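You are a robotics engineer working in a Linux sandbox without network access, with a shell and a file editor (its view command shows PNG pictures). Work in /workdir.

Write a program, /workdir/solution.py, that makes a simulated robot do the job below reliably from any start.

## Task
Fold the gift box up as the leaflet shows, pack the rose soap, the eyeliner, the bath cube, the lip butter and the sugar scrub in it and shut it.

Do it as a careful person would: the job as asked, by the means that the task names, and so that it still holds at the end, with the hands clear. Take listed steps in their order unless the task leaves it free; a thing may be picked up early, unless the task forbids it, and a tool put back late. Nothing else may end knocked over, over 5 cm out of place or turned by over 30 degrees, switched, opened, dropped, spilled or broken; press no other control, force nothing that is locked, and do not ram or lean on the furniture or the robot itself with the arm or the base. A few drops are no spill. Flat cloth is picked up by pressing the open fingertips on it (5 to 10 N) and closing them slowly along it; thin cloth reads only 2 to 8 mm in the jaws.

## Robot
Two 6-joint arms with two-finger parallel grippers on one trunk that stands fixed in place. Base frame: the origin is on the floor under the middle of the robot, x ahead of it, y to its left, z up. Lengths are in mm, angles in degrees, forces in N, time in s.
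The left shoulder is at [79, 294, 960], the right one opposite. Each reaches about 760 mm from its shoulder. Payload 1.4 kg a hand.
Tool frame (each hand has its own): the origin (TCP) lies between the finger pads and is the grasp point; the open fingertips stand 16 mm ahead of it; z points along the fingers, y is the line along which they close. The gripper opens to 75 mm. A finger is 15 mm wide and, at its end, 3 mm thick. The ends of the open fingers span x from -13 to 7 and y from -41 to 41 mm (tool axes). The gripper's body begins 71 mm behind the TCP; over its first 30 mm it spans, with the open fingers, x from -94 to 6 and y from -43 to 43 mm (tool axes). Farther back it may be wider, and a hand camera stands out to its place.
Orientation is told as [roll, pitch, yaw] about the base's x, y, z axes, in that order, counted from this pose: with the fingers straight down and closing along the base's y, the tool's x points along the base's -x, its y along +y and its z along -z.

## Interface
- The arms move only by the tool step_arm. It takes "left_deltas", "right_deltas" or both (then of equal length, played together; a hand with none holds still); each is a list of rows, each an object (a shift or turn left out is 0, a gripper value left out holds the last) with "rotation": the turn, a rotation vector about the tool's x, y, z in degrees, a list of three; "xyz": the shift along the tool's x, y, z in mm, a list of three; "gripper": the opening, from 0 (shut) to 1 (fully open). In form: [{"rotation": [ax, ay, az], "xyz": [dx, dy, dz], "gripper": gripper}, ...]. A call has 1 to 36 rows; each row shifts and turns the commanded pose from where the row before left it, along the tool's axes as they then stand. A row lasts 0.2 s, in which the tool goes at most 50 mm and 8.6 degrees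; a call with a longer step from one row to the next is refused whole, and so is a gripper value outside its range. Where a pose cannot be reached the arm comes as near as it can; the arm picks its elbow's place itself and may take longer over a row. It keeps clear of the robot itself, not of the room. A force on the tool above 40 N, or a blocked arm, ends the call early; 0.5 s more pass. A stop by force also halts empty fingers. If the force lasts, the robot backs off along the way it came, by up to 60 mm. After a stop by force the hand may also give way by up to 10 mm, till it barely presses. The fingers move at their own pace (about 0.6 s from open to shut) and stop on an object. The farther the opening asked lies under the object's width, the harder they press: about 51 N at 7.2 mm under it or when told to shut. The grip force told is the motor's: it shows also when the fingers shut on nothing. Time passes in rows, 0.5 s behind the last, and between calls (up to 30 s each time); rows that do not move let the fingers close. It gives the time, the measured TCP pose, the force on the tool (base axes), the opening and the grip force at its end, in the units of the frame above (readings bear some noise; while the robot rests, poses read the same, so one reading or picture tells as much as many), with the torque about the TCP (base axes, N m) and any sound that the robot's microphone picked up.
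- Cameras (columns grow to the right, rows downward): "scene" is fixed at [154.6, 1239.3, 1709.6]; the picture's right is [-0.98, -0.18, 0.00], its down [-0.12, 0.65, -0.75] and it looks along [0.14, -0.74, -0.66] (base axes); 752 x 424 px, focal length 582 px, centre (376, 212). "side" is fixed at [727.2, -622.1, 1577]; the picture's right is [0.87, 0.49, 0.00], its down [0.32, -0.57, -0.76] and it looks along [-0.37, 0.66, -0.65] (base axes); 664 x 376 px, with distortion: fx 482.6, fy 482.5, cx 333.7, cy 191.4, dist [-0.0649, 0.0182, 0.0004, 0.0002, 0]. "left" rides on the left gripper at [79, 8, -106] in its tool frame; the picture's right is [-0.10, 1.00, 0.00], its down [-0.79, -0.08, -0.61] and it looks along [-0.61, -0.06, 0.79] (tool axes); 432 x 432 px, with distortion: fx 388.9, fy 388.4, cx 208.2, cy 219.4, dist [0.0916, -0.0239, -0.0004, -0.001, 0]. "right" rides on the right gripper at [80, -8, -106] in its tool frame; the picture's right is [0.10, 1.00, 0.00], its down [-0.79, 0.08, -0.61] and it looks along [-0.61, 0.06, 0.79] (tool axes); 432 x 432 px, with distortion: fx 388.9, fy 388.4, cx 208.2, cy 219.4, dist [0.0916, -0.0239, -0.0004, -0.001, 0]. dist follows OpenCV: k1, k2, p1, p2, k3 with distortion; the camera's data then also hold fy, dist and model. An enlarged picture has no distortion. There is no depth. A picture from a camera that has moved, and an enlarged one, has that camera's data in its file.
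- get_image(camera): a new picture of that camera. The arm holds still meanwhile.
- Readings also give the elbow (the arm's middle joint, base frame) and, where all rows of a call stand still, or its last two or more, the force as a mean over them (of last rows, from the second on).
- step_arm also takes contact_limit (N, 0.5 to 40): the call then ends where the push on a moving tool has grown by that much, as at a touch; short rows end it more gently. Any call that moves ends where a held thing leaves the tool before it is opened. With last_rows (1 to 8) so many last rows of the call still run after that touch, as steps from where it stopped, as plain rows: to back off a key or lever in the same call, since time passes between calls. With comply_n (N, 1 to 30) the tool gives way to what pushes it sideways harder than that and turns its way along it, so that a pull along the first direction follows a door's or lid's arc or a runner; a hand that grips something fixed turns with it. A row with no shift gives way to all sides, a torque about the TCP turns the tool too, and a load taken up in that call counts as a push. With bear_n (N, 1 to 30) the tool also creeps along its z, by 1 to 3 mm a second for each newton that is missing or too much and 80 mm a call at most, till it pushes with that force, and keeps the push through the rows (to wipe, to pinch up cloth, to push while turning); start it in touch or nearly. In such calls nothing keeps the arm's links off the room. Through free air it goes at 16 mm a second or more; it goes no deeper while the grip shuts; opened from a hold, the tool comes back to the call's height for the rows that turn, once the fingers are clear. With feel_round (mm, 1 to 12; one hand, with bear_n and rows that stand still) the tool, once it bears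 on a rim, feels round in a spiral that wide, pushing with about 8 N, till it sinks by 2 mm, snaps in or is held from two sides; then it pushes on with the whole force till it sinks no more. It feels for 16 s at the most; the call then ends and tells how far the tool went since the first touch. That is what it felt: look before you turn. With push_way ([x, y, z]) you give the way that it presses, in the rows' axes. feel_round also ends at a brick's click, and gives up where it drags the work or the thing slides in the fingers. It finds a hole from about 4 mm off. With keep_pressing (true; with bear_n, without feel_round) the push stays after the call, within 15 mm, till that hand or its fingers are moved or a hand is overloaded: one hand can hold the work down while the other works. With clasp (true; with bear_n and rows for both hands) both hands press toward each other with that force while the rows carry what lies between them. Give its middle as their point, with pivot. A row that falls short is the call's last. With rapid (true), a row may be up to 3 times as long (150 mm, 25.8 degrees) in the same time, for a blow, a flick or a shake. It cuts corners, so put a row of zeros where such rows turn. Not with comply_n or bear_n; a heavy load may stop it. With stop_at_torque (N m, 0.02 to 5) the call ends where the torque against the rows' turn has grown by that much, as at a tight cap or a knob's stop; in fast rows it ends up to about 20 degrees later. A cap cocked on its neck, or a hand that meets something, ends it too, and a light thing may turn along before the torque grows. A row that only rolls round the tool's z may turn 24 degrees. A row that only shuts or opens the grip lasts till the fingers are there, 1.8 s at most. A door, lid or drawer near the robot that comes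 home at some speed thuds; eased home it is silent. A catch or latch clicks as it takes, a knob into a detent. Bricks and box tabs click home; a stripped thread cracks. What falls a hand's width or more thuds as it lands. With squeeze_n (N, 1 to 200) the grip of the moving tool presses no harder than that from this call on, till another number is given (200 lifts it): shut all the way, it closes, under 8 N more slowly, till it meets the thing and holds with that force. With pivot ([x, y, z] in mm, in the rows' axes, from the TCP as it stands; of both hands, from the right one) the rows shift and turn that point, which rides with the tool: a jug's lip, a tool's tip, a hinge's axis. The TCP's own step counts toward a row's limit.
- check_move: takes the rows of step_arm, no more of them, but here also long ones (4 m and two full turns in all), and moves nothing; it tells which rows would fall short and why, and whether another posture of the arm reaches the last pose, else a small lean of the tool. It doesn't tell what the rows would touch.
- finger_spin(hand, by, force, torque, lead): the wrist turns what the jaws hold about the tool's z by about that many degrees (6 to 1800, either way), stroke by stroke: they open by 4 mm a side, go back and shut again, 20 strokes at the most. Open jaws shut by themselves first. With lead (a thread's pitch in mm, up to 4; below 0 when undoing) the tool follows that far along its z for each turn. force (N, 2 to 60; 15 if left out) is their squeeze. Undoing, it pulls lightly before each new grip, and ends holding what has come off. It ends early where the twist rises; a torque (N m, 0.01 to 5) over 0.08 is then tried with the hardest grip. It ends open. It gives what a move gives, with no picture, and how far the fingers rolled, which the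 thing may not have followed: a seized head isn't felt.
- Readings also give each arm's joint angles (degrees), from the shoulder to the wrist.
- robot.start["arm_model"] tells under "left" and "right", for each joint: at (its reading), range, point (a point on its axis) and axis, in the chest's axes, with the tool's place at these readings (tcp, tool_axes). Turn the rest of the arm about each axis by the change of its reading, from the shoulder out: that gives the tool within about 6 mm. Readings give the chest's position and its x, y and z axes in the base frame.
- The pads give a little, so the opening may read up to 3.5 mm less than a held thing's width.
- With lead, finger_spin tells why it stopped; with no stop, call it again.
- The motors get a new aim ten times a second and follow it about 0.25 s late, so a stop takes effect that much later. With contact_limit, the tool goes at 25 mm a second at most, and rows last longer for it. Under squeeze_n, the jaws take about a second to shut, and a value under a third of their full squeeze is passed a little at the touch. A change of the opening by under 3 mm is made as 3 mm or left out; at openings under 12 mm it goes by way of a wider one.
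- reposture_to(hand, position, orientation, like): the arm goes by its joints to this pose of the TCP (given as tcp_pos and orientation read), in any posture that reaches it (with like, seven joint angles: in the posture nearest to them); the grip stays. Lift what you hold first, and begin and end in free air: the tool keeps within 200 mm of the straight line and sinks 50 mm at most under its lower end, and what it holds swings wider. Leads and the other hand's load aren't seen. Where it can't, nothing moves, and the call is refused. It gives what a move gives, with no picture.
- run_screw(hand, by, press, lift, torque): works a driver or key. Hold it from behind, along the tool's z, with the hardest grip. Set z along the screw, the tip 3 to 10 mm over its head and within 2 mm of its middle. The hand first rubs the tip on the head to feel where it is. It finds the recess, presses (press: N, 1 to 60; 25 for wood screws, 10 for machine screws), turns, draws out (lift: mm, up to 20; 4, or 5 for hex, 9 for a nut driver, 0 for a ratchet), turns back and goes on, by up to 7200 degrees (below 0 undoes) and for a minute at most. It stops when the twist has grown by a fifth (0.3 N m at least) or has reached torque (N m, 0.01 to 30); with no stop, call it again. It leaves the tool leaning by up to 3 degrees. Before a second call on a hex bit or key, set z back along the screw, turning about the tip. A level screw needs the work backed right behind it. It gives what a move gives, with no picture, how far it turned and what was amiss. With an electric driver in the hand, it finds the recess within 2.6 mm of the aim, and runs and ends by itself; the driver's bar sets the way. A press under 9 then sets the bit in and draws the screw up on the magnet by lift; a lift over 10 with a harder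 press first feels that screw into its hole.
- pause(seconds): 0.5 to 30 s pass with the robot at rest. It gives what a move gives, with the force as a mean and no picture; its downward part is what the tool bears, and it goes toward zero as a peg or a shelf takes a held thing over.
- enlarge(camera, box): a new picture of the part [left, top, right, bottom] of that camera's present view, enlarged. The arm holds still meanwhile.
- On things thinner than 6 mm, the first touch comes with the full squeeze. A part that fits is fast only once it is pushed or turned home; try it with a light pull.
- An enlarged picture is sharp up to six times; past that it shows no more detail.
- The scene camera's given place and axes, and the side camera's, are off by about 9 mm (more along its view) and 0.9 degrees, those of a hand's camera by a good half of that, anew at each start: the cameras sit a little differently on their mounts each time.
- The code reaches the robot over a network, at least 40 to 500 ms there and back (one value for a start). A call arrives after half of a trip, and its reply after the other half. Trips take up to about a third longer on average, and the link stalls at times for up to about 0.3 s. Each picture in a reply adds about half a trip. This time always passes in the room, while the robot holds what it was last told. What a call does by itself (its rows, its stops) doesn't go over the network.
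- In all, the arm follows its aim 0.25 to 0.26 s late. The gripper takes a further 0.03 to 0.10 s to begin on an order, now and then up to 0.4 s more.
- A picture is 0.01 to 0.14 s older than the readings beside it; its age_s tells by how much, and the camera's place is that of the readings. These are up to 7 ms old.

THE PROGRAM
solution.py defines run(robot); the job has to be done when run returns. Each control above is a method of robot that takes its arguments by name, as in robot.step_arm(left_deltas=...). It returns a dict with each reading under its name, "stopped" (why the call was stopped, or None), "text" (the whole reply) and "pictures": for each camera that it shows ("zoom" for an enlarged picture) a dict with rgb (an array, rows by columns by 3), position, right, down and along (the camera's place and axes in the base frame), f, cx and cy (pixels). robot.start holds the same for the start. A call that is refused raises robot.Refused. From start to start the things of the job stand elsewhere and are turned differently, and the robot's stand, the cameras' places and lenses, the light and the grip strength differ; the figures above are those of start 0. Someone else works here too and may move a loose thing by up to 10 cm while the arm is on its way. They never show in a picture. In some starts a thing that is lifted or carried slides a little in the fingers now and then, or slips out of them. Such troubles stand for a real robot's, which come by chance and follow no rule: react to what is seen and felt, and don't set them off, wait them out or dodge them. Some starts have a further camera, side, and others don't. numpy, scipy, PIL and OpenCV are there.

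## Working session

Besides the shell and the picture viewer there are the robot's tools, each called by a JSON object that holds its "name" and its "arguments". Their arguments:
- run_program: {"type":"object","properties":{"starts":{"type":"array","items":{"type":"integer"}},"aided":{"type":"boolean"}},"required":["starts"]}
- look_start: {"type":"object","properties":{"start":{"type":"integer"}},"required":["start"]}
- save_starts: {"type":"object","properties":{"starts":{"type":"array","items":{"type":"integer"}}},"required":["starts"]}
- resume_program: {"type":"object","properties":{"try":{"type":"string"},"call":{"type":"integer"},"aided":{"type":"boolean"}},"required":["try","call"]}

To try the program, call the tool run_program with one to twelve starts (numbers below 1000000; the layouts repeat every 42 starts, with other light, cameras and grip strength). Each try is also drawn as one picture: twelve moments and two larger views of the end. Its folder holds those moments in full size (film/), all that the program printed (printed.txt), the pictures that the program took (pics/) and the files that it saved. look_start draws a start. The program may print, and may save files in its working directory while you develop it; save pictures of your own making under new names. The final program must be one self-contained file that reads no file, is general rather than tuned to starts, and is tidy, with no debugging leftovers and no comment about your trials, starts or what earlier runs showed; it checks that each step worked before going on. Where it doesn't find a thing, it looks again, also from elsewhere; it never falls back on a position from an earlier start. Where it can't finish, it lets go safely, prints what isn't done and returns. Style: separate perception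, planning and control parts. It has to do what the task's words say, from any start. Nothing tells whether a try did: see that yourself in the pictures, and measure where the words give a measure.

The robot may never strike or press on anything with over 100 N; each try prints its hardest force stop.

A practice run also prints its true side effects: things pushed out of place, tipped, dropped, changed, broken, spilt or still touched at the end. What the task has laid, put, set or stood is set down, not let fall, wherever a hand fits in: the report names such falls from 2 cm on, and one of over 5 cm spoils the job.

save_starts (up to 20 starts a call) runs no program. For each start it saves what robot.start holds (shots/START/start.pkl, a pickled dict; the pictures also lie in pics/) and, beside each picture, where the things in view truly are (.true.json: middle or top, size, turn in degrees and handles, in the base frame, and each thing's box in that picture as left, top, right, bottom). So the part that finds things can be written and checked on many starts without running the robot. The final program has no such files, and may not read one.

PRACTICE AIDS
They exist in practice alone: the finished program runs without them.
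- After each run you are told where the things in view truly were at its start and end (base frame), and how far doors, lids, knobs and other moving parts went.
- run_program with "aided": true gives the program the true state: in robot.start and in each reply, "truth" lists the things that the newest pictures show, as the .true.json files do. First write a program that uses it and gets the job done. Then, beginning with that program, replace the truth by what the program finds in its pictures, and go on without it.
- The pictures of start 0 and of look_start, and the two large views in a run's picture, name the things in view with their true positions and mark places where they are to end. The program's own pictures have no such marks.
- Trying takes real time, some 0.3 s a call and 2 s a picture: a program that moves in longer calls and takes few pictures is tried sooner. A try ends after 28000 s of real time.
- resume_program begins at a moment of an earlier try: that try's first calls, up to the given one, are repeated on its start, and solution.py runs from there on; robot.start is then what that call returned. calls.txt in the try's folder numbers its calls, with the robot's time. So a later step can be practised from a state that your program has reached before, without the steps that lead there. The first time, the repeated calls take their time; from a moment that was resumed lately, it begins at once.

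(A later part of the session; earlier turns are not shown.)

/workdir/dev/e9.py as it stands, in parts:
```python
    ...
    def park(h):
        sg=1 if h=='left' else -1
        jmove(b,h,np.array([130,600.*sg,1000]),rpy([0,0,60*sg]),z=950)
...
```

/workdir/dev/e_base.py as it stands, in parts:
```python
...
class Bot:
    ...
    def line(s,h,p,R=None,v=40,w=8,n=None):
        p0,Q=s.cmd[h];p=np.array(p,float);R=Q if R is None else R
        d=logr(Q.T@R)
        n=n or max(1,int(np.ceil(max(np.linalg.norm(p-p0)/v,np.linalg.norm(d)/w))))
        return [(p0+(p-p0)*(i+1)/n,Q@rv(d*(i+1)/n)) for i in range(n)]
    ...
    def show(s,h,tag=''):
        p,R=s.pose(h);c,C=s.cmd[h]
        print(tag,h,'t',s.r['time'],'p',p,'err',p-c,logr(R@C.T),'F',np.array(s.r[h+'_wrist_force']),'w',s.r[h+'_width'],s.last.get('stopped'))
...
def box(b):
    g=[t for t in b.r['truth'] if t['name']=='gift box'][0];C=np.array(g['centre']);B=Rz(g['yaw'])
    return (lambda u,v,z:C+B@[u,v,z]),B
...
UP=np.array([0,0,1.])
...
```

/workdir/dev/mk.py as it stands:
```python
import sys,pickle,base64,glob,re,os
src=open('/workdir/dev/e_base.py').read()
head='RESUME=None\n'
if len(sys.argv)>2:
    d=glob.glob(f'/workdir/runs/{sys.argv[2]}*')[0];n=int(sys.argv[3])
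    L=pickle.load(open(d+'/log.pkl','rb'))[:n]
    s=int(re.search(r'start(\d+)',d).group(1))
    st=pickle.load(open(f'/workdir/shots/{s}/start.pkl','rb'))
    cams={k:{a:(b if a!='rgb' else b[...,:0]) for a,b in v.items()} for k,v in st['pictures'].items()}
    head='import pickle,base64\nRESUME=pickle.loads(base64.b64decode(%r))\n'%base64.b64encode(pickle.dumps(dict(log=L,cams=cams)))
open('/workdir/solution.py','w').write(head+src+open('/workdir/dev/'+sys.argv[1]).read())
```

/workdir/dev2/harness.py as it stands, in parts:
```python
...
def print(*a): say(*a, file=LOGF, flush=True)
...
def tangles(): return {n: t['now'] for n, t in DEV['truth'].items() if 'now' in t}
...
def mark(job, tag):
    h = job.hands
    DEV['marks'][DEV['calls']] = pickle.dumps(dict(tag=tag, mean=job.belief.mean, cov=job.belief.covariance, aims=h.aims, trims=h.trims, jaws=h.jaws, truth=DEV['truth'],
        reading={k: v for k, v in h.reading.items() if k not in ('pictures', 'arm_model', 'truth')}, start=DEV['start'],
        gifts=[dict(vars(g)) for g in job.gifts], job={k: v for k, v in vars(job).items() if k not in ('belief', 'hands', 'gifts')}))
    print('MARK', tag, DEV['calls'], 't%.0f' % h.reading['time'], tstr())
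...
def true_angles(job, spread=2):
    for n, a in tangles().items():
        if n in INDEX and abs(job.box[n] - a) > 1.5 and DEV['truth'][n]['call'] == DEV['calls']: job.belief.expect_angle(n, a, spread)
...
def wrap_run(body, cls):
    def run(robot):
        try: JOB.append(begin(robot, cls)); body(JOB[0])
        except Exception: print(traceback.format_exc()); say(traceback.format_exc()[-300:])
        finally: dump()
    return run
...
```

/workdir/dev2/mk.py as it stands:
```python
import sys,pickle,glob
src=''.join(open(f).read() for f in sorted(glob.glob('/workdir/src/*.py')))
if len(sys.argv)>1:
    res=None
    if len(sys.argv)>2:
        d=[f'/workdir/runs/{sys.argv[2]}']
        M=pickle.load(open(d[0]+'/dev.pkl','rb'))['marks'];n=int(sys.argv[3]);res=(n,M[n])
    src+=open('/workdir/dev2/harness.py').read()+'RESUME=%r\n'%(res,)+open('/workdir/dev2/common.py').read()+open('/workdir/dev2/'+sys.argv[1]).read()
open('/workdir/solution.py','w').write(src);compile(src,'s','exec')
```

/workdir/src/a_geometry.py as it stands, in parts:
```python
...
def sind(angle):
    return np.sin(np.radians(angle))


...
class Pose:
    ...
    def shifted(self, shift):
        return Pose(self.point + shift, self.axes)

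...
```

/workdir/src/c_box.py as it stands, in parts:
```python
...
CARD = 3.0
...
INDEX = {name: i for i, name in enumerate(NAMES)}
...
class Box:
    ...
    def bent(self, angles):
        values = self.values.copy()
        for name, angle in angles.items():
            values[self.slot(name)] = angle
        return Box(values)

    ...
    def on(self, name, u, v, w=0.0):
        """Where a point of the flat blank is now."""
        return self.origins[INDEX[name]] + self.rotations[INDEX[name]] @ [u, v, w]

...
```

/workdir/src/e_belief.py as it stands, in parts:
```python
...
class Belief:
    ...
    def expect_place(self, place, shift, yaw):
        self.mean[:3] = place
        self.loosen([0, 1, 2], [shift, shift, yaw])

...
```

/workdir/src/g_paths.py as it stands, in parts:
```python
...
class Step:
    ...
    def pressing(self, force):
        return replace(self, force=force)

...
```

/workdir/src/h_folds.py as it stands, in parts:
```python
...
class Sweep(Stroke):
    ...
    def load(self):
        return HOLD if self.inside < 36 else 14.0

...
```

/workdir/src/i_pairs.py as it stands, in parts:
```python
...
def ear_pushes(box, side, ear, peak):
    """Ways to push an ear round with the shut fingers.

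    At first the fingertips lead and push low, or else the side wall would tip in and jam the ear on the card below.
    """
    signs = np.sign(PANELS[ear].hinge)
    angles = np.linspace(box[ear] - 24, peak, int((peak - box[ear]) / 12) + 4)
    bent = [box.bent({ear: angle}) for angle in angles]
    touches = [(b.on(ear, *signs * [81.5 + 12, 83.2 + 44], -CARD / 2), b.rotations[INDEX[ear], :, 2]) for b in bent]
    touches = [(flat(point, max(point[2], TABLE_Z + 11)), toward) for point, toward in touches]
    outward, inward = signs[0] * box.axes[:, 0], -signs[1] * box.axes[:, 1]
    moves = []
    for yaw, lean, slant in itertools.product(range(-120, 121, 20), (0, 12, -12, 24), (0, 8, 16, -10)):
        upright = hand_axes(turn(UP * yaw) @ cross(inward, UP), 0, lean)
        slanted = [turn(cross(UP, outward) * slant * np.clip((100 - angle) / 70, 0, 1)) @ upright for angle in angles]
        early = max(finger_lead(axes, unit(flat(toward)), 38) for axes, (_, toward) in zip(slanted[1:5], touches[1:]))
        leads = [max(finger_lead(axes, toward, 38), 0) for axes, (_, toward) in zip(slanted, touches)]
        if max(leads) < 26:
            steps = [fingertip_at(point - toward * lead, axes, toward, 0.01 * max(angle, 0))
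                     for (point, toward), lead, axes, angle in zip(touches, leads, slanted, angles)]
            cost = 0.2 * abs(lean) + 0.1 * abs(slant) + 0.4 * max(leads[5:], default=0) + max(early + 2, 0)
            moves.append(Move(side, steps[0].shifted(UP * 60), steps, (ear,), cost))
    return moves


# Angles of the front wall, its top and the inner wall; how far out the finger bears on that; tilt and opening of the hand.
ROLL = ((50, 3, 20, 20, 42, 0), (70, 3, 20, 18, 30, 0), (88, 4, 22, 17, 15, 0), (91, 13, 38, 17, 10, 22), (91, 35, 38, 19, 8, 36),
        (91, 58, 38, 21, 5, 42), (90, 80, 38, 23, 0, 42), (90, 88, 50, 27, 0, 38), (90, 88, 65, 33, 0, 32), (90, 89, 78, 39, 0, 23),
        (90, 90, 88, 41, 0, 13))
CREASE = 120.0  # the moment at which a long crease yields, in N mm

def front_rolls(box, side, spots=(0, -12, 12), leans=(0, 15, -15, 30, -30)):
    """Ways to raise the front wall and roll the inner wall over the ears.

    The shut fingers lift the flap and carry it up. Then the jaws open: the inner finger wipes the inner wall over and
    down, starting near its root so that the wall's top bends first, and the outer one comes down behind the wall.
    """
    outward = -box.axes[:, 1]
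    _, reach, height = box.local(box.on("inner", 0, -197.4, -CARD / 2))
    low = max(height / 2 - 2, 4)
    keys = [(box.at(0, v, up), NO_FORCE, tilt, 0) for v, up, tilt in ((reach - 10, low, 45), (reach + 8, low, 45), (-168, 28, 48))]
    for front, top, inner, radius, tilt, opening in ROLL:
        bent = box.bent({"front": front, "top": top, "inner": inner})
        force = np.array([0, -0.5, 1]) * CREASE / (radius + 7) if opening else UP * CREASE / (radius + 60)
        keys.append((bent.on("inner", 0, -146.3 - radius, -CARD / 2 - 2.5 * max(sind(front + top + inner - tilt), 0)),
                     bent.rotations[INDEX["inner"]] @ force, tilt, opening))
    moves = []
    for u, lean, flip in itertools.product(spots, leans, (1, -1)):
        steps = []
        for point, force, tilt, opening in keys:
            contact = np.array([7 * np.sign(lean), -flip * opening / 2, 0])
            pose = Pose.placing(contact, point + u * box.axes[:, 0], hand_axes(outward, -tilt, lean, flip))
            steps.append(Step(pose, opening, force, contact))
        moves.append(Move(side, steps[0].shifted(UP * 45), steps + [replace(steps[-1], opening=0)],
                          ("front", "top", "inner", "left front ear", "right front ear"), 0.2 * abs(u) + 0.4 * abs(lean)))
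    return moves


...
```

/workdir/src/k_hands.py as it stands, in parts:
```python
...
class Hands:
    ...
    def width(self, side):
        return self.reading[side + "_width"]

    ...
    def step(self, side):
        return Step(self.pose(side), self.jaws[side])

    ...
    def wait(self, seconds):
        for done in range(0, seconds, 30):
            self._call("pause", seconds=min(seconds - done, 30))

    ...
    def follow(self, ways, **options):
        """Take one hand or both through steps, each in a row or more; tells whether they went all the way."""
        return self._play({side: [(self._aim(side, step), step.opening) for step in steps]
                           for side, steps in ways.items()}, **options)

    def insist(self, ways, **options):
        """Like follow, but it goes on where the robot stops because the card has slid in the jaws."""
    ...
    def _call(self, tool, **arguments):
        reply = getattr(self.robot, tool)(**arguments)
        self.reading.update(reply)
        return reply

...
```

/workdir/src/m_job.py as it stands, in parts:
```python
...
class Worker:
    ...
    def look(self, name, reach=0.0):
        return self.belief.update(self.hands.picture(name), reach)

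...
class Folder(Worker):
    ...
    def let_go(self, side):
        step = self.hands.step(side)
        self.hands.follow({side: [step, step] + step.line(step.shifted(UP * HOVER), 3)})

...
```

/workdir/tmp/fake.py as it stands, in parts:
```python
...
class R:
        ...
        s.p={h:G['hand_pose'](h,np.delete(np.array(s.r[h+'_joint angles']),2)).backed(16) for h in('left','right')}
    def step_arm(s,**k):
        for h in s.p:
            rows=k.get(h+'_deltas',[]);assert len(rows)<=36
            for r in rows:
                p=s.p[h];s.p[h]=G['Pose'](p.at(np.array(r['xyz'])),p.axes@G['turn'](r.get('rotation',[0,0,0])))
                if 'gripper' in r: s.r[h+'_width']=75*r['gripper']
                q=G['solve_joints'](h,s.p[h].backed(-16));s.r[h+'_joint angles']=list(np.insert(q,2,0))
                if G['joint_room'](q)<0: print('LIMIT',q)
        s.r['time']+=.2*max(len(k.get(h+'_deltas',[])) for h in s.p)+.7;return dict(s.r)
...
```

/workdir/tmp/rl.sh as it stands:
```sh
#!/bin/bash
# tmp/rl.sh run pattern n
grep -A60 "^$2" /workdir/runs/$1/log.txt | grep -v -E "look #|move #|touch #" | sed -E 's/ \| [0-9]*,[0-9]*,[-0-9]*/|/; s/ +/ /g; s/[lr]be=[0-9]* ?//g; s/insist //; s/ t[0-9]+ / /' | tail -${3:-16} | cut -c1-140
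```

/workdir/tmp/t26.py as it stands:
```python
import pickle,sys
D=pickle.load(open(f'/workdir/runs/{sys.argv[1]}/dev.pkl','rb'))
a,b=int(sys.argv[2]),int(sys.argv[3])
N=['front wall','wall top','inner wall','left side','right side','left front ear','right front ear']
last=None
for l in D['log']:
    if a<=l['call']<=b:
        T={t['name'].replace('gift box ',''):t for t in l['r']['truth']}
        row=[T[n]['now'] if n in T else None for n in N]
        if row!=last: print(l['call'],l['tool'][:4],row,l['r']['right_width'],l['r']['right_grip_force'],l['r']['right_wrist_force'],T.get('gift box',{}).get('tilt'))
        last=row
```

```bash
cd /workdir; python3 - <<'E'
import pickle
D=pickle.load(open('/workdir/runs/043_start4/dev.pkl','rb'))
for l in D['log']:
    r=l['r']
    if l['call']>=262: print(l['call'],r['time'],[x for x in r['text'].split('\n') if not x.startswith(('left_','right_','chest','time'))], [k for k in r if not k.startswith(('left','right','chest'))])
E
python3 tmp/t26.py 043_start4 261 300; ls runs/043_start4/pics runs/043_start4/film
```

```text
262 548.5 ["right joints allow a turn about the tool's z of: [70.0, -170.0]", 'stops so far: 1, the hardest at 43 N'] ['stopped', 'text', 'time', 'taken', 'stops so far', 'stopped in row 4 (right hand)', 'truth']
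263 550.5 ["left joints allow a turn about the tool's z of: [20.0, -10.0]", 'stops so far: 1, the hardest at 43 N'] ['stopped', 'text', 'time', 'taken', 'stops so far', 'stopped in row 4 (right hand)', 'truth']
264 552.8 ["right hand out of reach, approached as far as the arm can: row 1 (row 1: the arm can't take that pose from this posture; short by 0.0 mm and 3.0 degrees)", "right joints allow a turn about the tool's z of: [70.0, -170.0]", 'stops so far: 1, the hardest at 43 N'] ['stopped', 'text', 'time', 'taken', 'stops so far', 'stopped in row 4 (right hand)', 'truth']
265 552.8 ['taken'] ['stopped', 'text', 'time', 'taken', 'stops so far', 'stopped in row 4 (right hand)', 'truth']
261 step [89.6, 93.3, 66.9, 89.7, 89.7, 90.5, 90.4] 21.4 32.0 [-4.3, -3.6, 23.8] 0
262 step [89.7, 91.4, 69.6, 89.4, 89.4, 90.5, 90.3] 20.7 44.0 [-4.1, -3.7, 25.3] 0
263 step [90.5, 86.5, 75.6, 89.1, 89.1, 91.0, 90.4] 20.2 40.3 [-4.3, -5.1, 25.6] 0
264 step [89.8, 69.8, 108.6, 88.4, 88.5, 89.6, 89.6] 59.8 0.0 [0.4, -0.1, 1.0] 0
runs/043_start4/film:
00_472s.png
01_472s.png
02_497s.png
03_497s.png
04_497s.png
05_524s.png
06_524s.png
07_553s.png
08_553s.png
09_553s.png
10_553s.png
11_553s.png

runs/043_start4/pics:
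310_right.json
310_right.png
```

View /workdir/runs/043_start4/film.png

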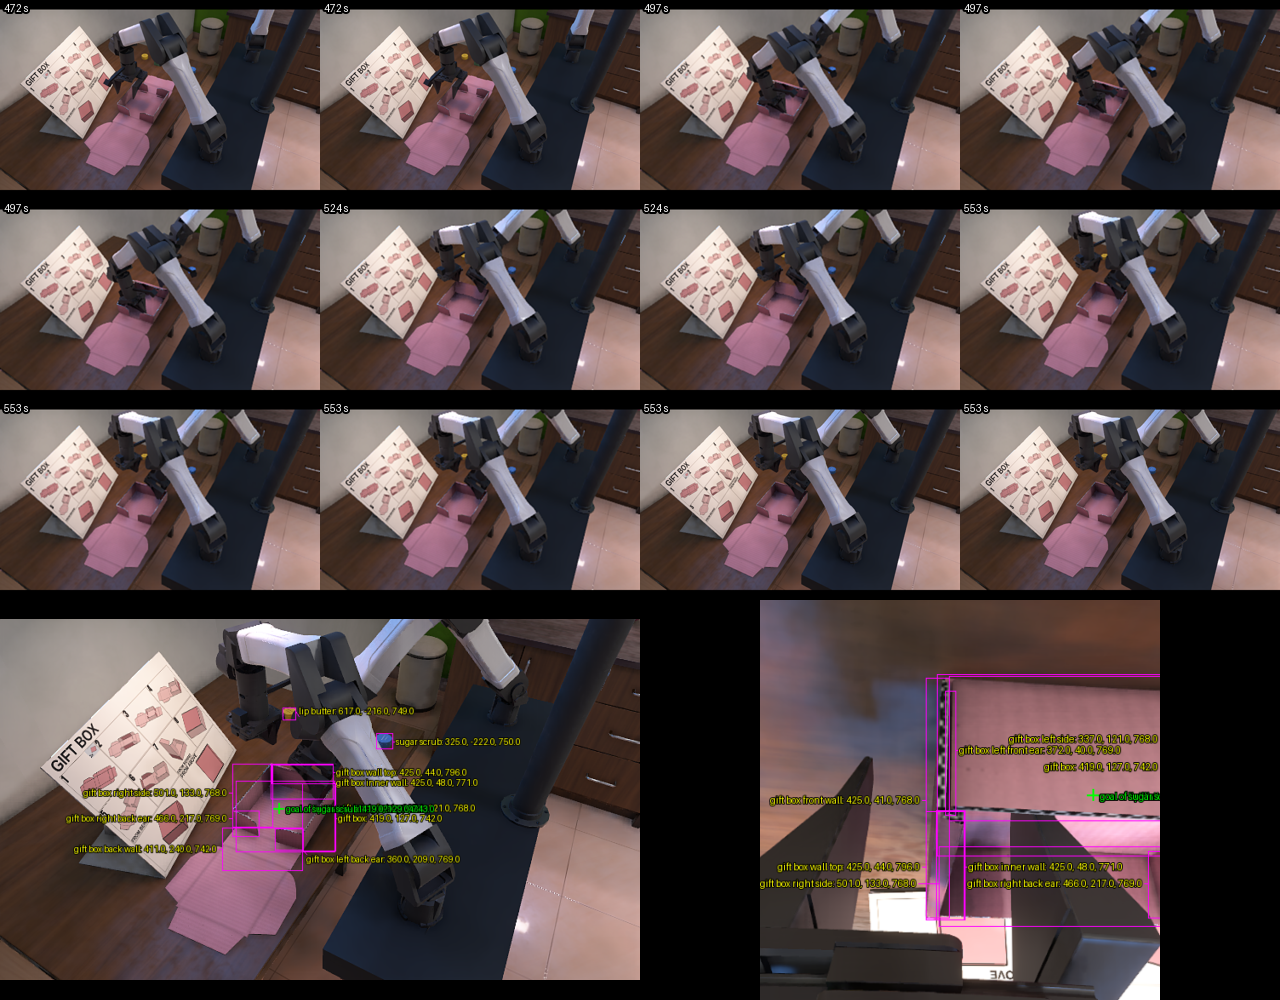

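```bash
cd /workdir
python3 - <<'E'
p='/workdir/src/i_pairs.py';s=open(p).read()
a=s.index("ROLL = (");b=s.index("CREASE =")
s=s[:a]+'''ROLL = ((50, 3, 20, 24, 42, 0), (70, 3, 20, 27, 30, 0), (86, 4, 22, 29, 15, 0), (89, 13, 38, 30, 10, 26), (87, 28, 42, 33, 8, 46),
        (85, 36, 56, 36, 5, 52), (85, 38, 75, 37, 0, 52), (86, 42, 92, 38, 0, 46), (88, 46, 106, 39, 0, 36), (89, 52, 116, 41, 0, 24),
        (90, 58, 120, 43, 0, 13))
'''+s[b:]
a=s.index("        force = np.array([0, -0.5, 1])");b=s.index("    moves = []\n    for u, lean, flip in itertools.product(spots")
s=s[:a]+'''        slope = front + top + inner
        wipe = np.clip(abs(slope - 180) / 60, 0, 0.5)
        force = np.array([0, -wipe, 1]) * CREASE / (radius + 7) if opening else UP * CREASE / (radius + 60)
        keys.append((bent.on("inner", 0, -146.3 - radius, -CARD / 2 - 2.5 * max(sind(slope - tilt), 0)),
                     bent.rotations[INDEX["inner"]] @ force, tilt, opening))
'''+s[b:]
open(p,'w').write(s)
E
python3 dev2/mk.py x7.py 036_start4 218 && python3 tmp/fake.py 4 && tail -1 tmp/log.txt
```

```text
MARK roll 264 t537 418,120,4 
```

{"name": "resume_program", "arguments": {"try": "036_start4", "call": 218, "aided": true}}

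```text
start 4: the program ran to its end; ended at 548 s after 45 calls; force stops 0; side effects: none; picture: runs/044_start4/film.png
truly, at the start (base frame, mm): gift box middle [408.0, 129.0, 741.0], turned 10.0 degrees; rose soap middle [372.0, -152.0, 750.0], turned -37.0 degrees; gift box inside top [408.0, 131.0, 743.0], turned 10.0 degrees; eyeliner middle [457.0, -295.0, 749.0], turned -119.0 degrees; bath cube middle [518.0, -200.0, 750.0], turned 8.0 degrees; lip butter middle [617.0, -216.0, 749.0], turned -14.0 degrees; sugar scrub middle [325.0, -222.0, 750.0], turned 90.0 degrees; gift box left side middle [301.0, 111.0, 741.0], turned to -0.0 degrees (shut 90.0, open 0.0); gift box left front ear middle [321.0, 0.0, 741.0], turned to -0.0 degrees (shut 90.0, open 0.0); gift box front wall middle [428.0, 18.0, 741.0], turned to -0.0 degrees (shut 90.0, open 0.0); gift box left back ear middle [282.0, 221.0, 741.0], turned to 0.0 degrees (shut 90.0, open 0.0); gift box wall top middle [433.0, -12.0, 741.0], turned to -0.0 degrees (shut 90.0, open 0.0); gift box back wall middle [388.0, 241.0, 741.0], turned to -0.0 degrees (shut 90.0, open 0.0); gift box inner wall middle [438.0, -41.0, 741.0], turned to -0.0 degrees (shut 90.0, open 0.0); gift box right side middle [514.0, 148.0, 741.0], turned to -0.0 degrees (shut 90.0, open 0.0); gift box right front ear middle [534.0, 37.0, 741.0], turned to -0.0 degrees (shut 90.0, open 0.0)
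truly, at the end (base frame, mm): gift box middle [416.0, 123.0, 742.0], turned 4.0 degrees; rose soap middle [373.0, -151.0, 750.0], turned -37.0 degrees; gift box inside top [416.0, 124.0, 743.0], turned 4.0 degrees; bath cube middle [518.0, -200.0, 750.0], turned 8.0 degrees; lip butter middle [617.0, -216.0, 749.0], turned -14.0 degrees; sugar scrub middle [325.0, -222.0, 750.0], turned 90.0 degrees; gift box inner wall middle [423.0, 28.0, 800.0], turned to 71.2 degrees (shut 90.0, open 0.0); gift box left front ear middle [367.0, 35.0, 771.0], turned to 88.4 degrees (shut 90.0, open 0.0); gift box wall top middle [425.0, 4.0, 787.0], turned to 34.3 degrees (shut 90.0, open 0.0); gift box front wall middle [424.0, 20.0, 763.0], turned to 52.0 degrees (shut 90.0, open 0.0); gift box right front ear middle [477.0, 43.0, 771.0], turned to 88.1 degrees (shut 90.0, open 0.0); gift box left side middle [331.0, 116.0, 768.0], turned to 83.1 degrees (shut 90.0, open 0.0); gift box right side middle [500.0, 129.0, 768.0], turned to 84.8 degrees (shut 90.0, open 0.0); gift box left back ear middle [354.0, 204.0, 771.0], turned to 85.1 degrees (shut 90.0, open 0.0); gift box right back ear middle [464.0, 213.0, 771.0], turned to 84.3 degrees (shut 90.0, open 0.0); gift box back wall middle [407.0, 236.0, 741.0], turned to -0.0 degrees (shut 90.0, open 0.0)
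truly, parts that move: gift box left side turns from 90 (shut) to 0 (open) degrees: -0 at the start, -0 to 88 on the way, 83.1 at the end; gift box left front ear turns from 90 (shut) to 0 (open) degrees: -0 at the start, -0 to 94 on the way, 88.4 at the end; gift box front wall turns from 90 (shut) to 0 (open) degrees: -0 at the start, -0 to 90.8 on the way, 52 at the end; gift box left back ear turns from 90 (shut) to 0 (open) degrees: 0 at the start, 0 to 85.3 on the way, 85.1 at the end; gift box wall top turns from 90 (shut) to 0 (open) degrees: -0 at the start, -0.3 to 60.8 on the way, 34.3 at the end; gift box back wall turns from 90 (shut) to 0 (open) degrees: -0 at the start, -0.5 to -0 on the way, -0 at the end; gift box inner wall turns from 90 (shut) to 0 (open) degrees: -0 at the start, -0 to 123.5 on the way, 71.2 at the end; gift box right side turns from 90 (shut) to 0 (open) degrees: -0 at the start, -0 to 88 on the way, 84.8 at the end
```

```bash
cd /workdir; bash tmp/rl.sh 044_start4 "roll" 34
```

```text
roll l at [-31 48 4] z [-0.3 0. -1. ] x [-1. 0.1 0.3] r at [ -51 -208 5] z [ 0.4 0.7 -0.7] x [-0.9 0.3 -0.3] 6.229956449605531
 hold #226 l [-33.5 48.8 7.6] tilt0.0 F [ 1 -1 27] w0.0/0 g42| lfe=91 ls=83 rfe=88 rs=85
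 #229 r [ -53.3 -192.7 4.3] tilt-45.0 F [-2 -4 3] w0.0/0 g42| inn=14 lfe=91 ls=83 rfe=88 rs=85
 #230 r [ -52.6 -175.8 23.1] tilt-46.9 F [-1 -3 -1] w0.0/0 g41| fro=4 inn=29 lfe=91 ls=83 rfe=88 rs=85 top=7
 #231 r [ -54. -138.4 68.1] tilt-41.6 F [ 1 -1 -3] w0.0/0 g41| fro=41 inn=31 lfe=91 ls=83 rfe=88 rs=85 top=9
 #232 r [ -55.2 -113.6 83.9] tilt-29.9 F [ 0 -2 -1] w0.0/0 g42| fro=61 inn=30 lfe=91 ls=83 rfe=88 rs=85 top=8
 #233 r [-55.7 -85.5 90.3] tilt-14.7 F [-2 -4 0] w0.0/0 g42| fro=80 inn=29 lfe=91 ls=83 rfe=88 rs=85 top=8
 #234 r [-54.8 -73.8 84.4] tilt-11.7 F [-1 -3 1] w26.0/26 g0| fro=91 inn=37 lfe=91 ls=83 rfe=92 rs=85 top=12
 #235 r [-53.8 -73.6 77.8] tilt-10.0 F [-1 0 5] w46.4/46 g0| fro=91 inn=48 lfe=94 ls=83 rfe=96 rs=85 top=16
 #236 r [-51.7 -71.8 66. ] tilt-6.6 F [-2 -1 3] w52.5/52 g0| fro=90 inn=69 lfe=91 ls=83 rfe=91 rs=85 top=17
 #237 r [-51.7 -73.7 53.7] tilt-1.4 F [1 2 4] w52.5/52 g0| fro=90 inn=93 lfe=91 ls=83 rfe=90 rs=85 top=17
 #238 r [-51.1 -75.6 39.8] tilt-0.8 F [-2 -2 6] w45.7/46 g1| fro=90 inn=113 lfe=90 ls=84 rfe=90 rs=85 top=16
 #239 r [-49.7 -70.4 33.2] tilt-2.7 F [-2 2 8] w36.2/36 g1| fro=90 inn=116 lfe=90 ls=84 rfe=90 rs=85 top=20
 #240 r [-48.6 -72.3 31.6] tilt-2.3 F [-4 0 14] w26.0/24 g22| fro=90 inn=119 lfe=90 ls=85 rfe=90 rs=86 top=29
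 #241 r [-47.9 -78.1 25.1] tilt-1.3 F [-2 3 11] w14.3/13 g12| fro=90 inn=124 lfe=90 ls=87 rfe=90 rs=87 top=46
 #242 r [-47.1 -81.1 23. ] tilt-0.3 F [-3 2 8] w8.3/0 g39| fro=90 inn=122 lfe=90 ls=88 rfe=90 rs=88 top=58
 let_go #244 l [-34.2 48.7 79.3] tilt-0.1 F [ 0 0 -2] w0.0/0 g42| fro=90 inn=121 lfe=90 ls=88 rfe=90 rs=88 top=59
MARK pinched 245 417,120,4 fro=90 inn=121 lfe=90 ls=88 rfe=90 rs=88 top=59
press l at [ 74 -80 59] z [ 0. 0. -1.] x [-0.3 -0.9 0. ] 4.727624522141738
rise [0. 0. 3.]
 relaxed #252 r [-45.3 -82.5 22.2] tilt-0.3 F [-1 2 8] w8.3/0 g39| fro=90 inn=120 lfe=90 ls=88 rfe=90 rs=88 top=59
MARK touching 252 418,119,4 fro=90 inn=120 lfe=90 ls=88 rfe=90 rs=88 top=59
 body #253 l [ 73.9 -81.4 61. ] tilt0.1 F [-2 1 8] w0.0/0 g42| fro=90 inn=120 lfe=90 ls=88 rfe=90 rs=88 top=59
 body #254 l [ 74.4 -81.1 61.1] tilt0.2 F [ 1 -1 15] w0.0/0 g42| fro=90 inn=120 lfe=90 ls=88 rfe=90 rs=88 top=59
 body #255 l [ 74.8 -81.5 60.9] tilt0.2 F [-1 0 21] w0.0/0 g42| fro=90 inn=120 lfe=90 ls=88 rfe=90 rs=88 top=60
 body #256 l [ 74.6 -79.6 60. ] tilt-0.0 F [ 1 0 27] w0.0/0 g42| fro=90 inn=120 lfe=90 ls=88 rfe=90 rs=88 top=60
 body #257 l [ 73.1 -78.9 55.2] tilt-0.4 F [ 1 -1 30] w0.0/0 g42| fro=90 inn=120 lfe=90 ls=88 rfe=90 rs=88 top=60
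 body #258 l [ 72.8 -78.4 55.1] tilt-0.1 F [-2 -1 35] w0.0/0 g42| fro=90 inn=119 lfe=90 ls=88 rfe=90 rs=88 top=60
 held #259 r [-44.7 -82.5 22.3] tilt-0.3 F [0 2 7] w8.3/0 g39| fro=90 inn=119 lfe=90 ls=88 rfe=90 rs=88 top=61
MARK pressed 259 418,119,4 fro=90 inn=119 lfe=90 ls=88 rfe=90 rs=88 top=61
 squeezed #260 r [-44.7 -82.5 22.3] tilt-0.3 F [-1 1 7] w8.3/0 g40| fro=90 inn=119 lfe=90 ls=88 rfe=90 rs=88 top=61
 let_go #261 l [ 67.5 -78.6 124.3] tilt-0.7 F [ 0 0 -1] w0.0/0 g41| fro=90 inn=119 lfe=90 ls=88 rfe=90 rs=88 top=61
 #262 r [-47.1 -82.1 88.9] tilt-0.3 F [ 0 0 -1] w59.3/60 g0| fro=52 inn=71 lfe=88 ls=83 rfe=88 rs=85 top=34
MARK roll 263 416,123,4 fro=52 inn=71 lfe=88 ls=83 rfe=88 rs=85 top=34
```

```bash
cd /workdir
cat > dev2/x8.py <<'E'
def body(job):
    h = job.hands; free = h.step('left'); w = h.width('right')
    def grip(o, **k): h._call('step_arm', right_deltas=[{'gripper': o / 75, 'xyz': [0, 0, 0.001]}] * 3, **k); h.jaws['right'] = o; show(job, 'right', 'grip')
    grip(w - 0.6, squeeze_n=200)
    for f in (8, 14, 20, 26, 32, 36):
        if not h.follow({'left': [free.pressing(-f * UP)] * 4}): break
    h.wait(2); show(job, 'right', 'held')
    if tangles()['top'] < 72:
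        grip(13); grip(w - 0.6); grip(0); grip(w - 0.3)
    if tangles()['top'] < 72:
        grip(18); grip(w - 0.6); grip(0); grip(w - 0.3)
    job.let_go('left')
    st = h.step('right'); op = replace(st, opening=40)
    h.insist({'right': [op, op, op] + op.line(op.shifted(UP * 70), 3)}, squeeze_n=200)
    job.belief.expect_place(job.box.place, 8, 3); true_angles(job); job.look('right'); job.park('right'); job.look('left'); mark(job, 'roll')
run = wrap_run(body, Folder)
E
python3 dev2/mk.py x8.py 044_start4 252 && python3 tmp/fake.py 4 && tail -1 tmp/log.txt
```

```text
MARK roll 272 t559 418,119,4 
```

{"name": "resume_program", "arguments": {"try": "044_start4", "call": 252, "aided": true}}

```text
start 4: the program ran to its end; ended at 560 s after 17 calls; force stops 0; side effects: none; picture: runs/045_start4/film.png
truly, at the start (base frame, mm): gift box middle [408.0, 129.0, 741.0], turned 10.0 degrees; rose soap middle [372.0, -152.0, 750.0], turned -37.0 degrees; gift box inside top [408.0, 131.0, 743.0], turned 10.0 degrees; eyeliner middle [457.0, -295.0, 749.0], turned -119.0 degrees; bath cube middle [518.0, -200.0, 750.0], turned 8.0 degrees; lip butter middle [617.0, -216.0, 749.0], turned -14.0 degrees; sugar scrub middle [325.0, -222.0, 750.0], turned 90.0 degrees; gift box left side middle [301.0, 111.0, 741.0], turned to -0.0 degrees (shut 90.0, open 0.0); gift box left front ear middle [321.0, 0.0, 741.0], turned to -0.0 degrees (shut 90.0, open 0.0); gift box front wall middle [428.0, 18.0, 741.0], turned to -0.0 degrees (shut 90.0, open 0.0); gift box left back ear middle [282.0, 221.0, 741.0], turned to 0.0 degrees (shut 90.0, open 0.0); gift box wall top middle [433.0, -12.0, 741.0], turned to -0.0 degrees (shut 90.0, open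 0.0); gift box back wall middle [388.0, 241.0, 741.0], turned to -0.0 degrees (shut 90.0, open 0.0); gift box inner wall middle [438.0, -41.0, 741.0], turned to -0.0 degrees (shut 90.0, open 0.0); gift box right side middle [514.0, 148.0, 741.0], turned to -0.0 degrees (shut 90.0, open 0.0); gift box right front ear middle [534.0, 37.0, 741.0], turned to -0.0 degrees (shut 90.0, open 0.0)
truly, at the end (base frame, mm): gift box middle [416.0, 117.0, 742.0], turned 6.0 degrees; rose soap middle [373.0, -151.0, 750.0], turned -37.0 degrees; gift box inside top [416.0, 119.0, 743.0], turned 6.0 degrees; bath cube middle [518.0, -200.0, 750.0], turned 8.0 degrees; lip butter middle [617.0, -216.0, 749.0], turned -14.0 degrees; sugar scrub middle [325.0, -222.0, 750.0], turned 90.0 degrees; gift box wall top middle [425.0, 34.0, 795.0], turned to 88.0 degrees (shut 90.0, open 0.0); gift box right front ear middle [477.0, 39.0, 768.0], turned to 89.6 degrees (shut 90.0, open 0.0); gift box inner wall middle [424.0, 38.0, 769.0], turned to 91.2 degrees (shut 90.0, open 0.0); gift box front wall middle [425.0, 31.0, 768.0], turned to 89.5 degrees (shut 90.0, open 0.0); gift box right side middle [498.0, 125.0, 768.0], turned to 89.2 degrees (shut 90.0, open 0.0); gift box left front ear middle [372.0, 29.0, 768.0], turned to 89.6 degrees (shut 90.0, open 0.0); gift box right back ear middle [461.0, 208.0, 768.0], turned to 84.5 degrees (shut 90.0, open 0.0); gift box left side middle [335.0, 109.0, 768.0], turned to 89.2 degrees (shut 90.0, open 0.0); gift box left back ear middle [356.0, 197.0, 768.0], turned to 85.2 degrees (shut 90.0, open 0.0); gift box back wall middle [405.0, 230.0, 742.0], turned to -0.0 degrees (shut 90.0, open 0.0)
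truly, parts that move: gift box left side turns from 90 (shut) to 0 (open) degrees: -0 at the start, -0 to 89.2 on the way, 89.2 at the end; gift box left front ear turns from 90 (shut) to 0 (open) degrees: -0 at the start, -0 to 94 on the way, 89.6 at the end; gift box front wall turns from 90 (shut) to 0 (open) degrees: -0 at the start, -0 to 90.8 on the way, 89.5 at the end; gift box left back ear turns from 90 (shut) to 0 (open) degrees: 0 at the start, 0 to 85.3 on the way, 85.2 at the end; gift box wall top turns from 90 (shut) to 0 (open) degrees: -0 at the start, -0.3 to 89.7 on the way, 88 at the end; gift box back wall turns from 90 (shut) to 0 (open) degrees: -0 at the start, -0.5 to -0 on the way, -0 at the end; gift box inner wall turns from 90 (shut) to 0 (open) degrees: -0 at the start, -0 to 123.5 on the way, 91.2 at the end; gift box right side turns from 90 (shut) to 0 (open) degrees: -0 at the start, -0 to 89.2 on the way, 89.2 at the end
```

```bash
cd /workdir; bash tmp/rl.sh 045_start4 "" 34
```

```text
 grip #253 r [-45.3 -82.5 22.2] tilt-0.3 F [-1 2 9] w8.3/8 g39| fro=90 inn=120 lfe=90 ls=88 rfe=90 rs=88 top=59
 body #254 l [ 74.8 -81.5 61.4] tilt-0.0 F [-3 2 6] w0.0/0 g41| fro=90 inn=120 lfe=90 ls=88 rfe=90 rs=88 top=59
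 body #255 l [ 75.8 -80.7 61.2] tilt-0.3 F [-1 1 14] w0.0/0 g41| fro=90 inn=120 lfe=90 ls=88 rfe=90 rs=88 top=59
 body #256 l [ 74.2 -81.6 60.9] tilt-0.2 F [-2 0 21] w0.0/0 g42| fro=90 inn=120 lfe=90 ls=88 rfe=90 rs=88 top=60
 body #257 l [ 73.7 -81.2 59.9] tilt-0.3 F [ 0 0 27] w0.0/0 g42| fro=90 inn=120 lfe=90 ls=88 rfe=90 rs=88 top=60
 body #258 l [ 72.8 -78. 54.5] tilt-0.7 F [ 1 -2 30] w0.0/0 g42| fro=90 inn=120 lfe=90 ls=88 rfe=90 rs=88 top=60
 body #259 l [ 73.8 -78.6 55.5] tilt-0.6 F [ 0 -2 35] w0.0/0 g41| fro=90 inn=119 lfe=90 ls=88 rfe=90 rs=88 top=60
 held #260 r [-44.7 -82.5 22.3] tilt-0.3 F [0 2 7] w8.3/8 g39| fro=90 inn=119 lfe=90 ls=88 rfe=90 rs=88 top=60
 SOUND 261 ['heard: click, click']
 grip #261 r [-46.3 -85.5 17. ] tilt0.4 F [-1 0 1] w13.4/13 g1| fro=90 inn=92 lfe=90 ls=89 rfe=90 rs=89 top=89
 grip #262 r [-46.5 -84.6 17.1] tilt0.5 F [0 1 2] w9.2/8 g14| fro=90 inn=91 lfe=90 ls=89 rfe=90 rs=89 top=89
 grip #263 r [-46.5 -84.8 17.1] tilt0.5 F [-2 0 1] w8.7/0 g59| fro=90 inn=91 lfe=90 ls=89 rfe=90 rs=89 top=90
 grip #264 r [-46.5 -84.7 17.1] tilt0.4 F [1 2 3] w9.4/8 g10| fro=90 inn=91 lfe=90 ls=89 rfe=90 rs=89 top=90
 let_go #265 l [ 71.8 -79.4 125. ] tilt-1.2 F [-3 1 0] w0.0/0 g42| fro=90 inn=91 lfe=90 ls=89 rfe=90 rs=89 top=90
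 #266 r [-50. -84.3 85. ] tilt0.6 F [-1 -1 -2] w40.3/40 g0| fro=90 inn=91 lfe=90 ls=89 rfe=90 rs=89 top=88
MARK roll 269 416,117,6 fro=90 inn=91 lfe=90 ls=89 rfe=90 rs=89 top=88
```

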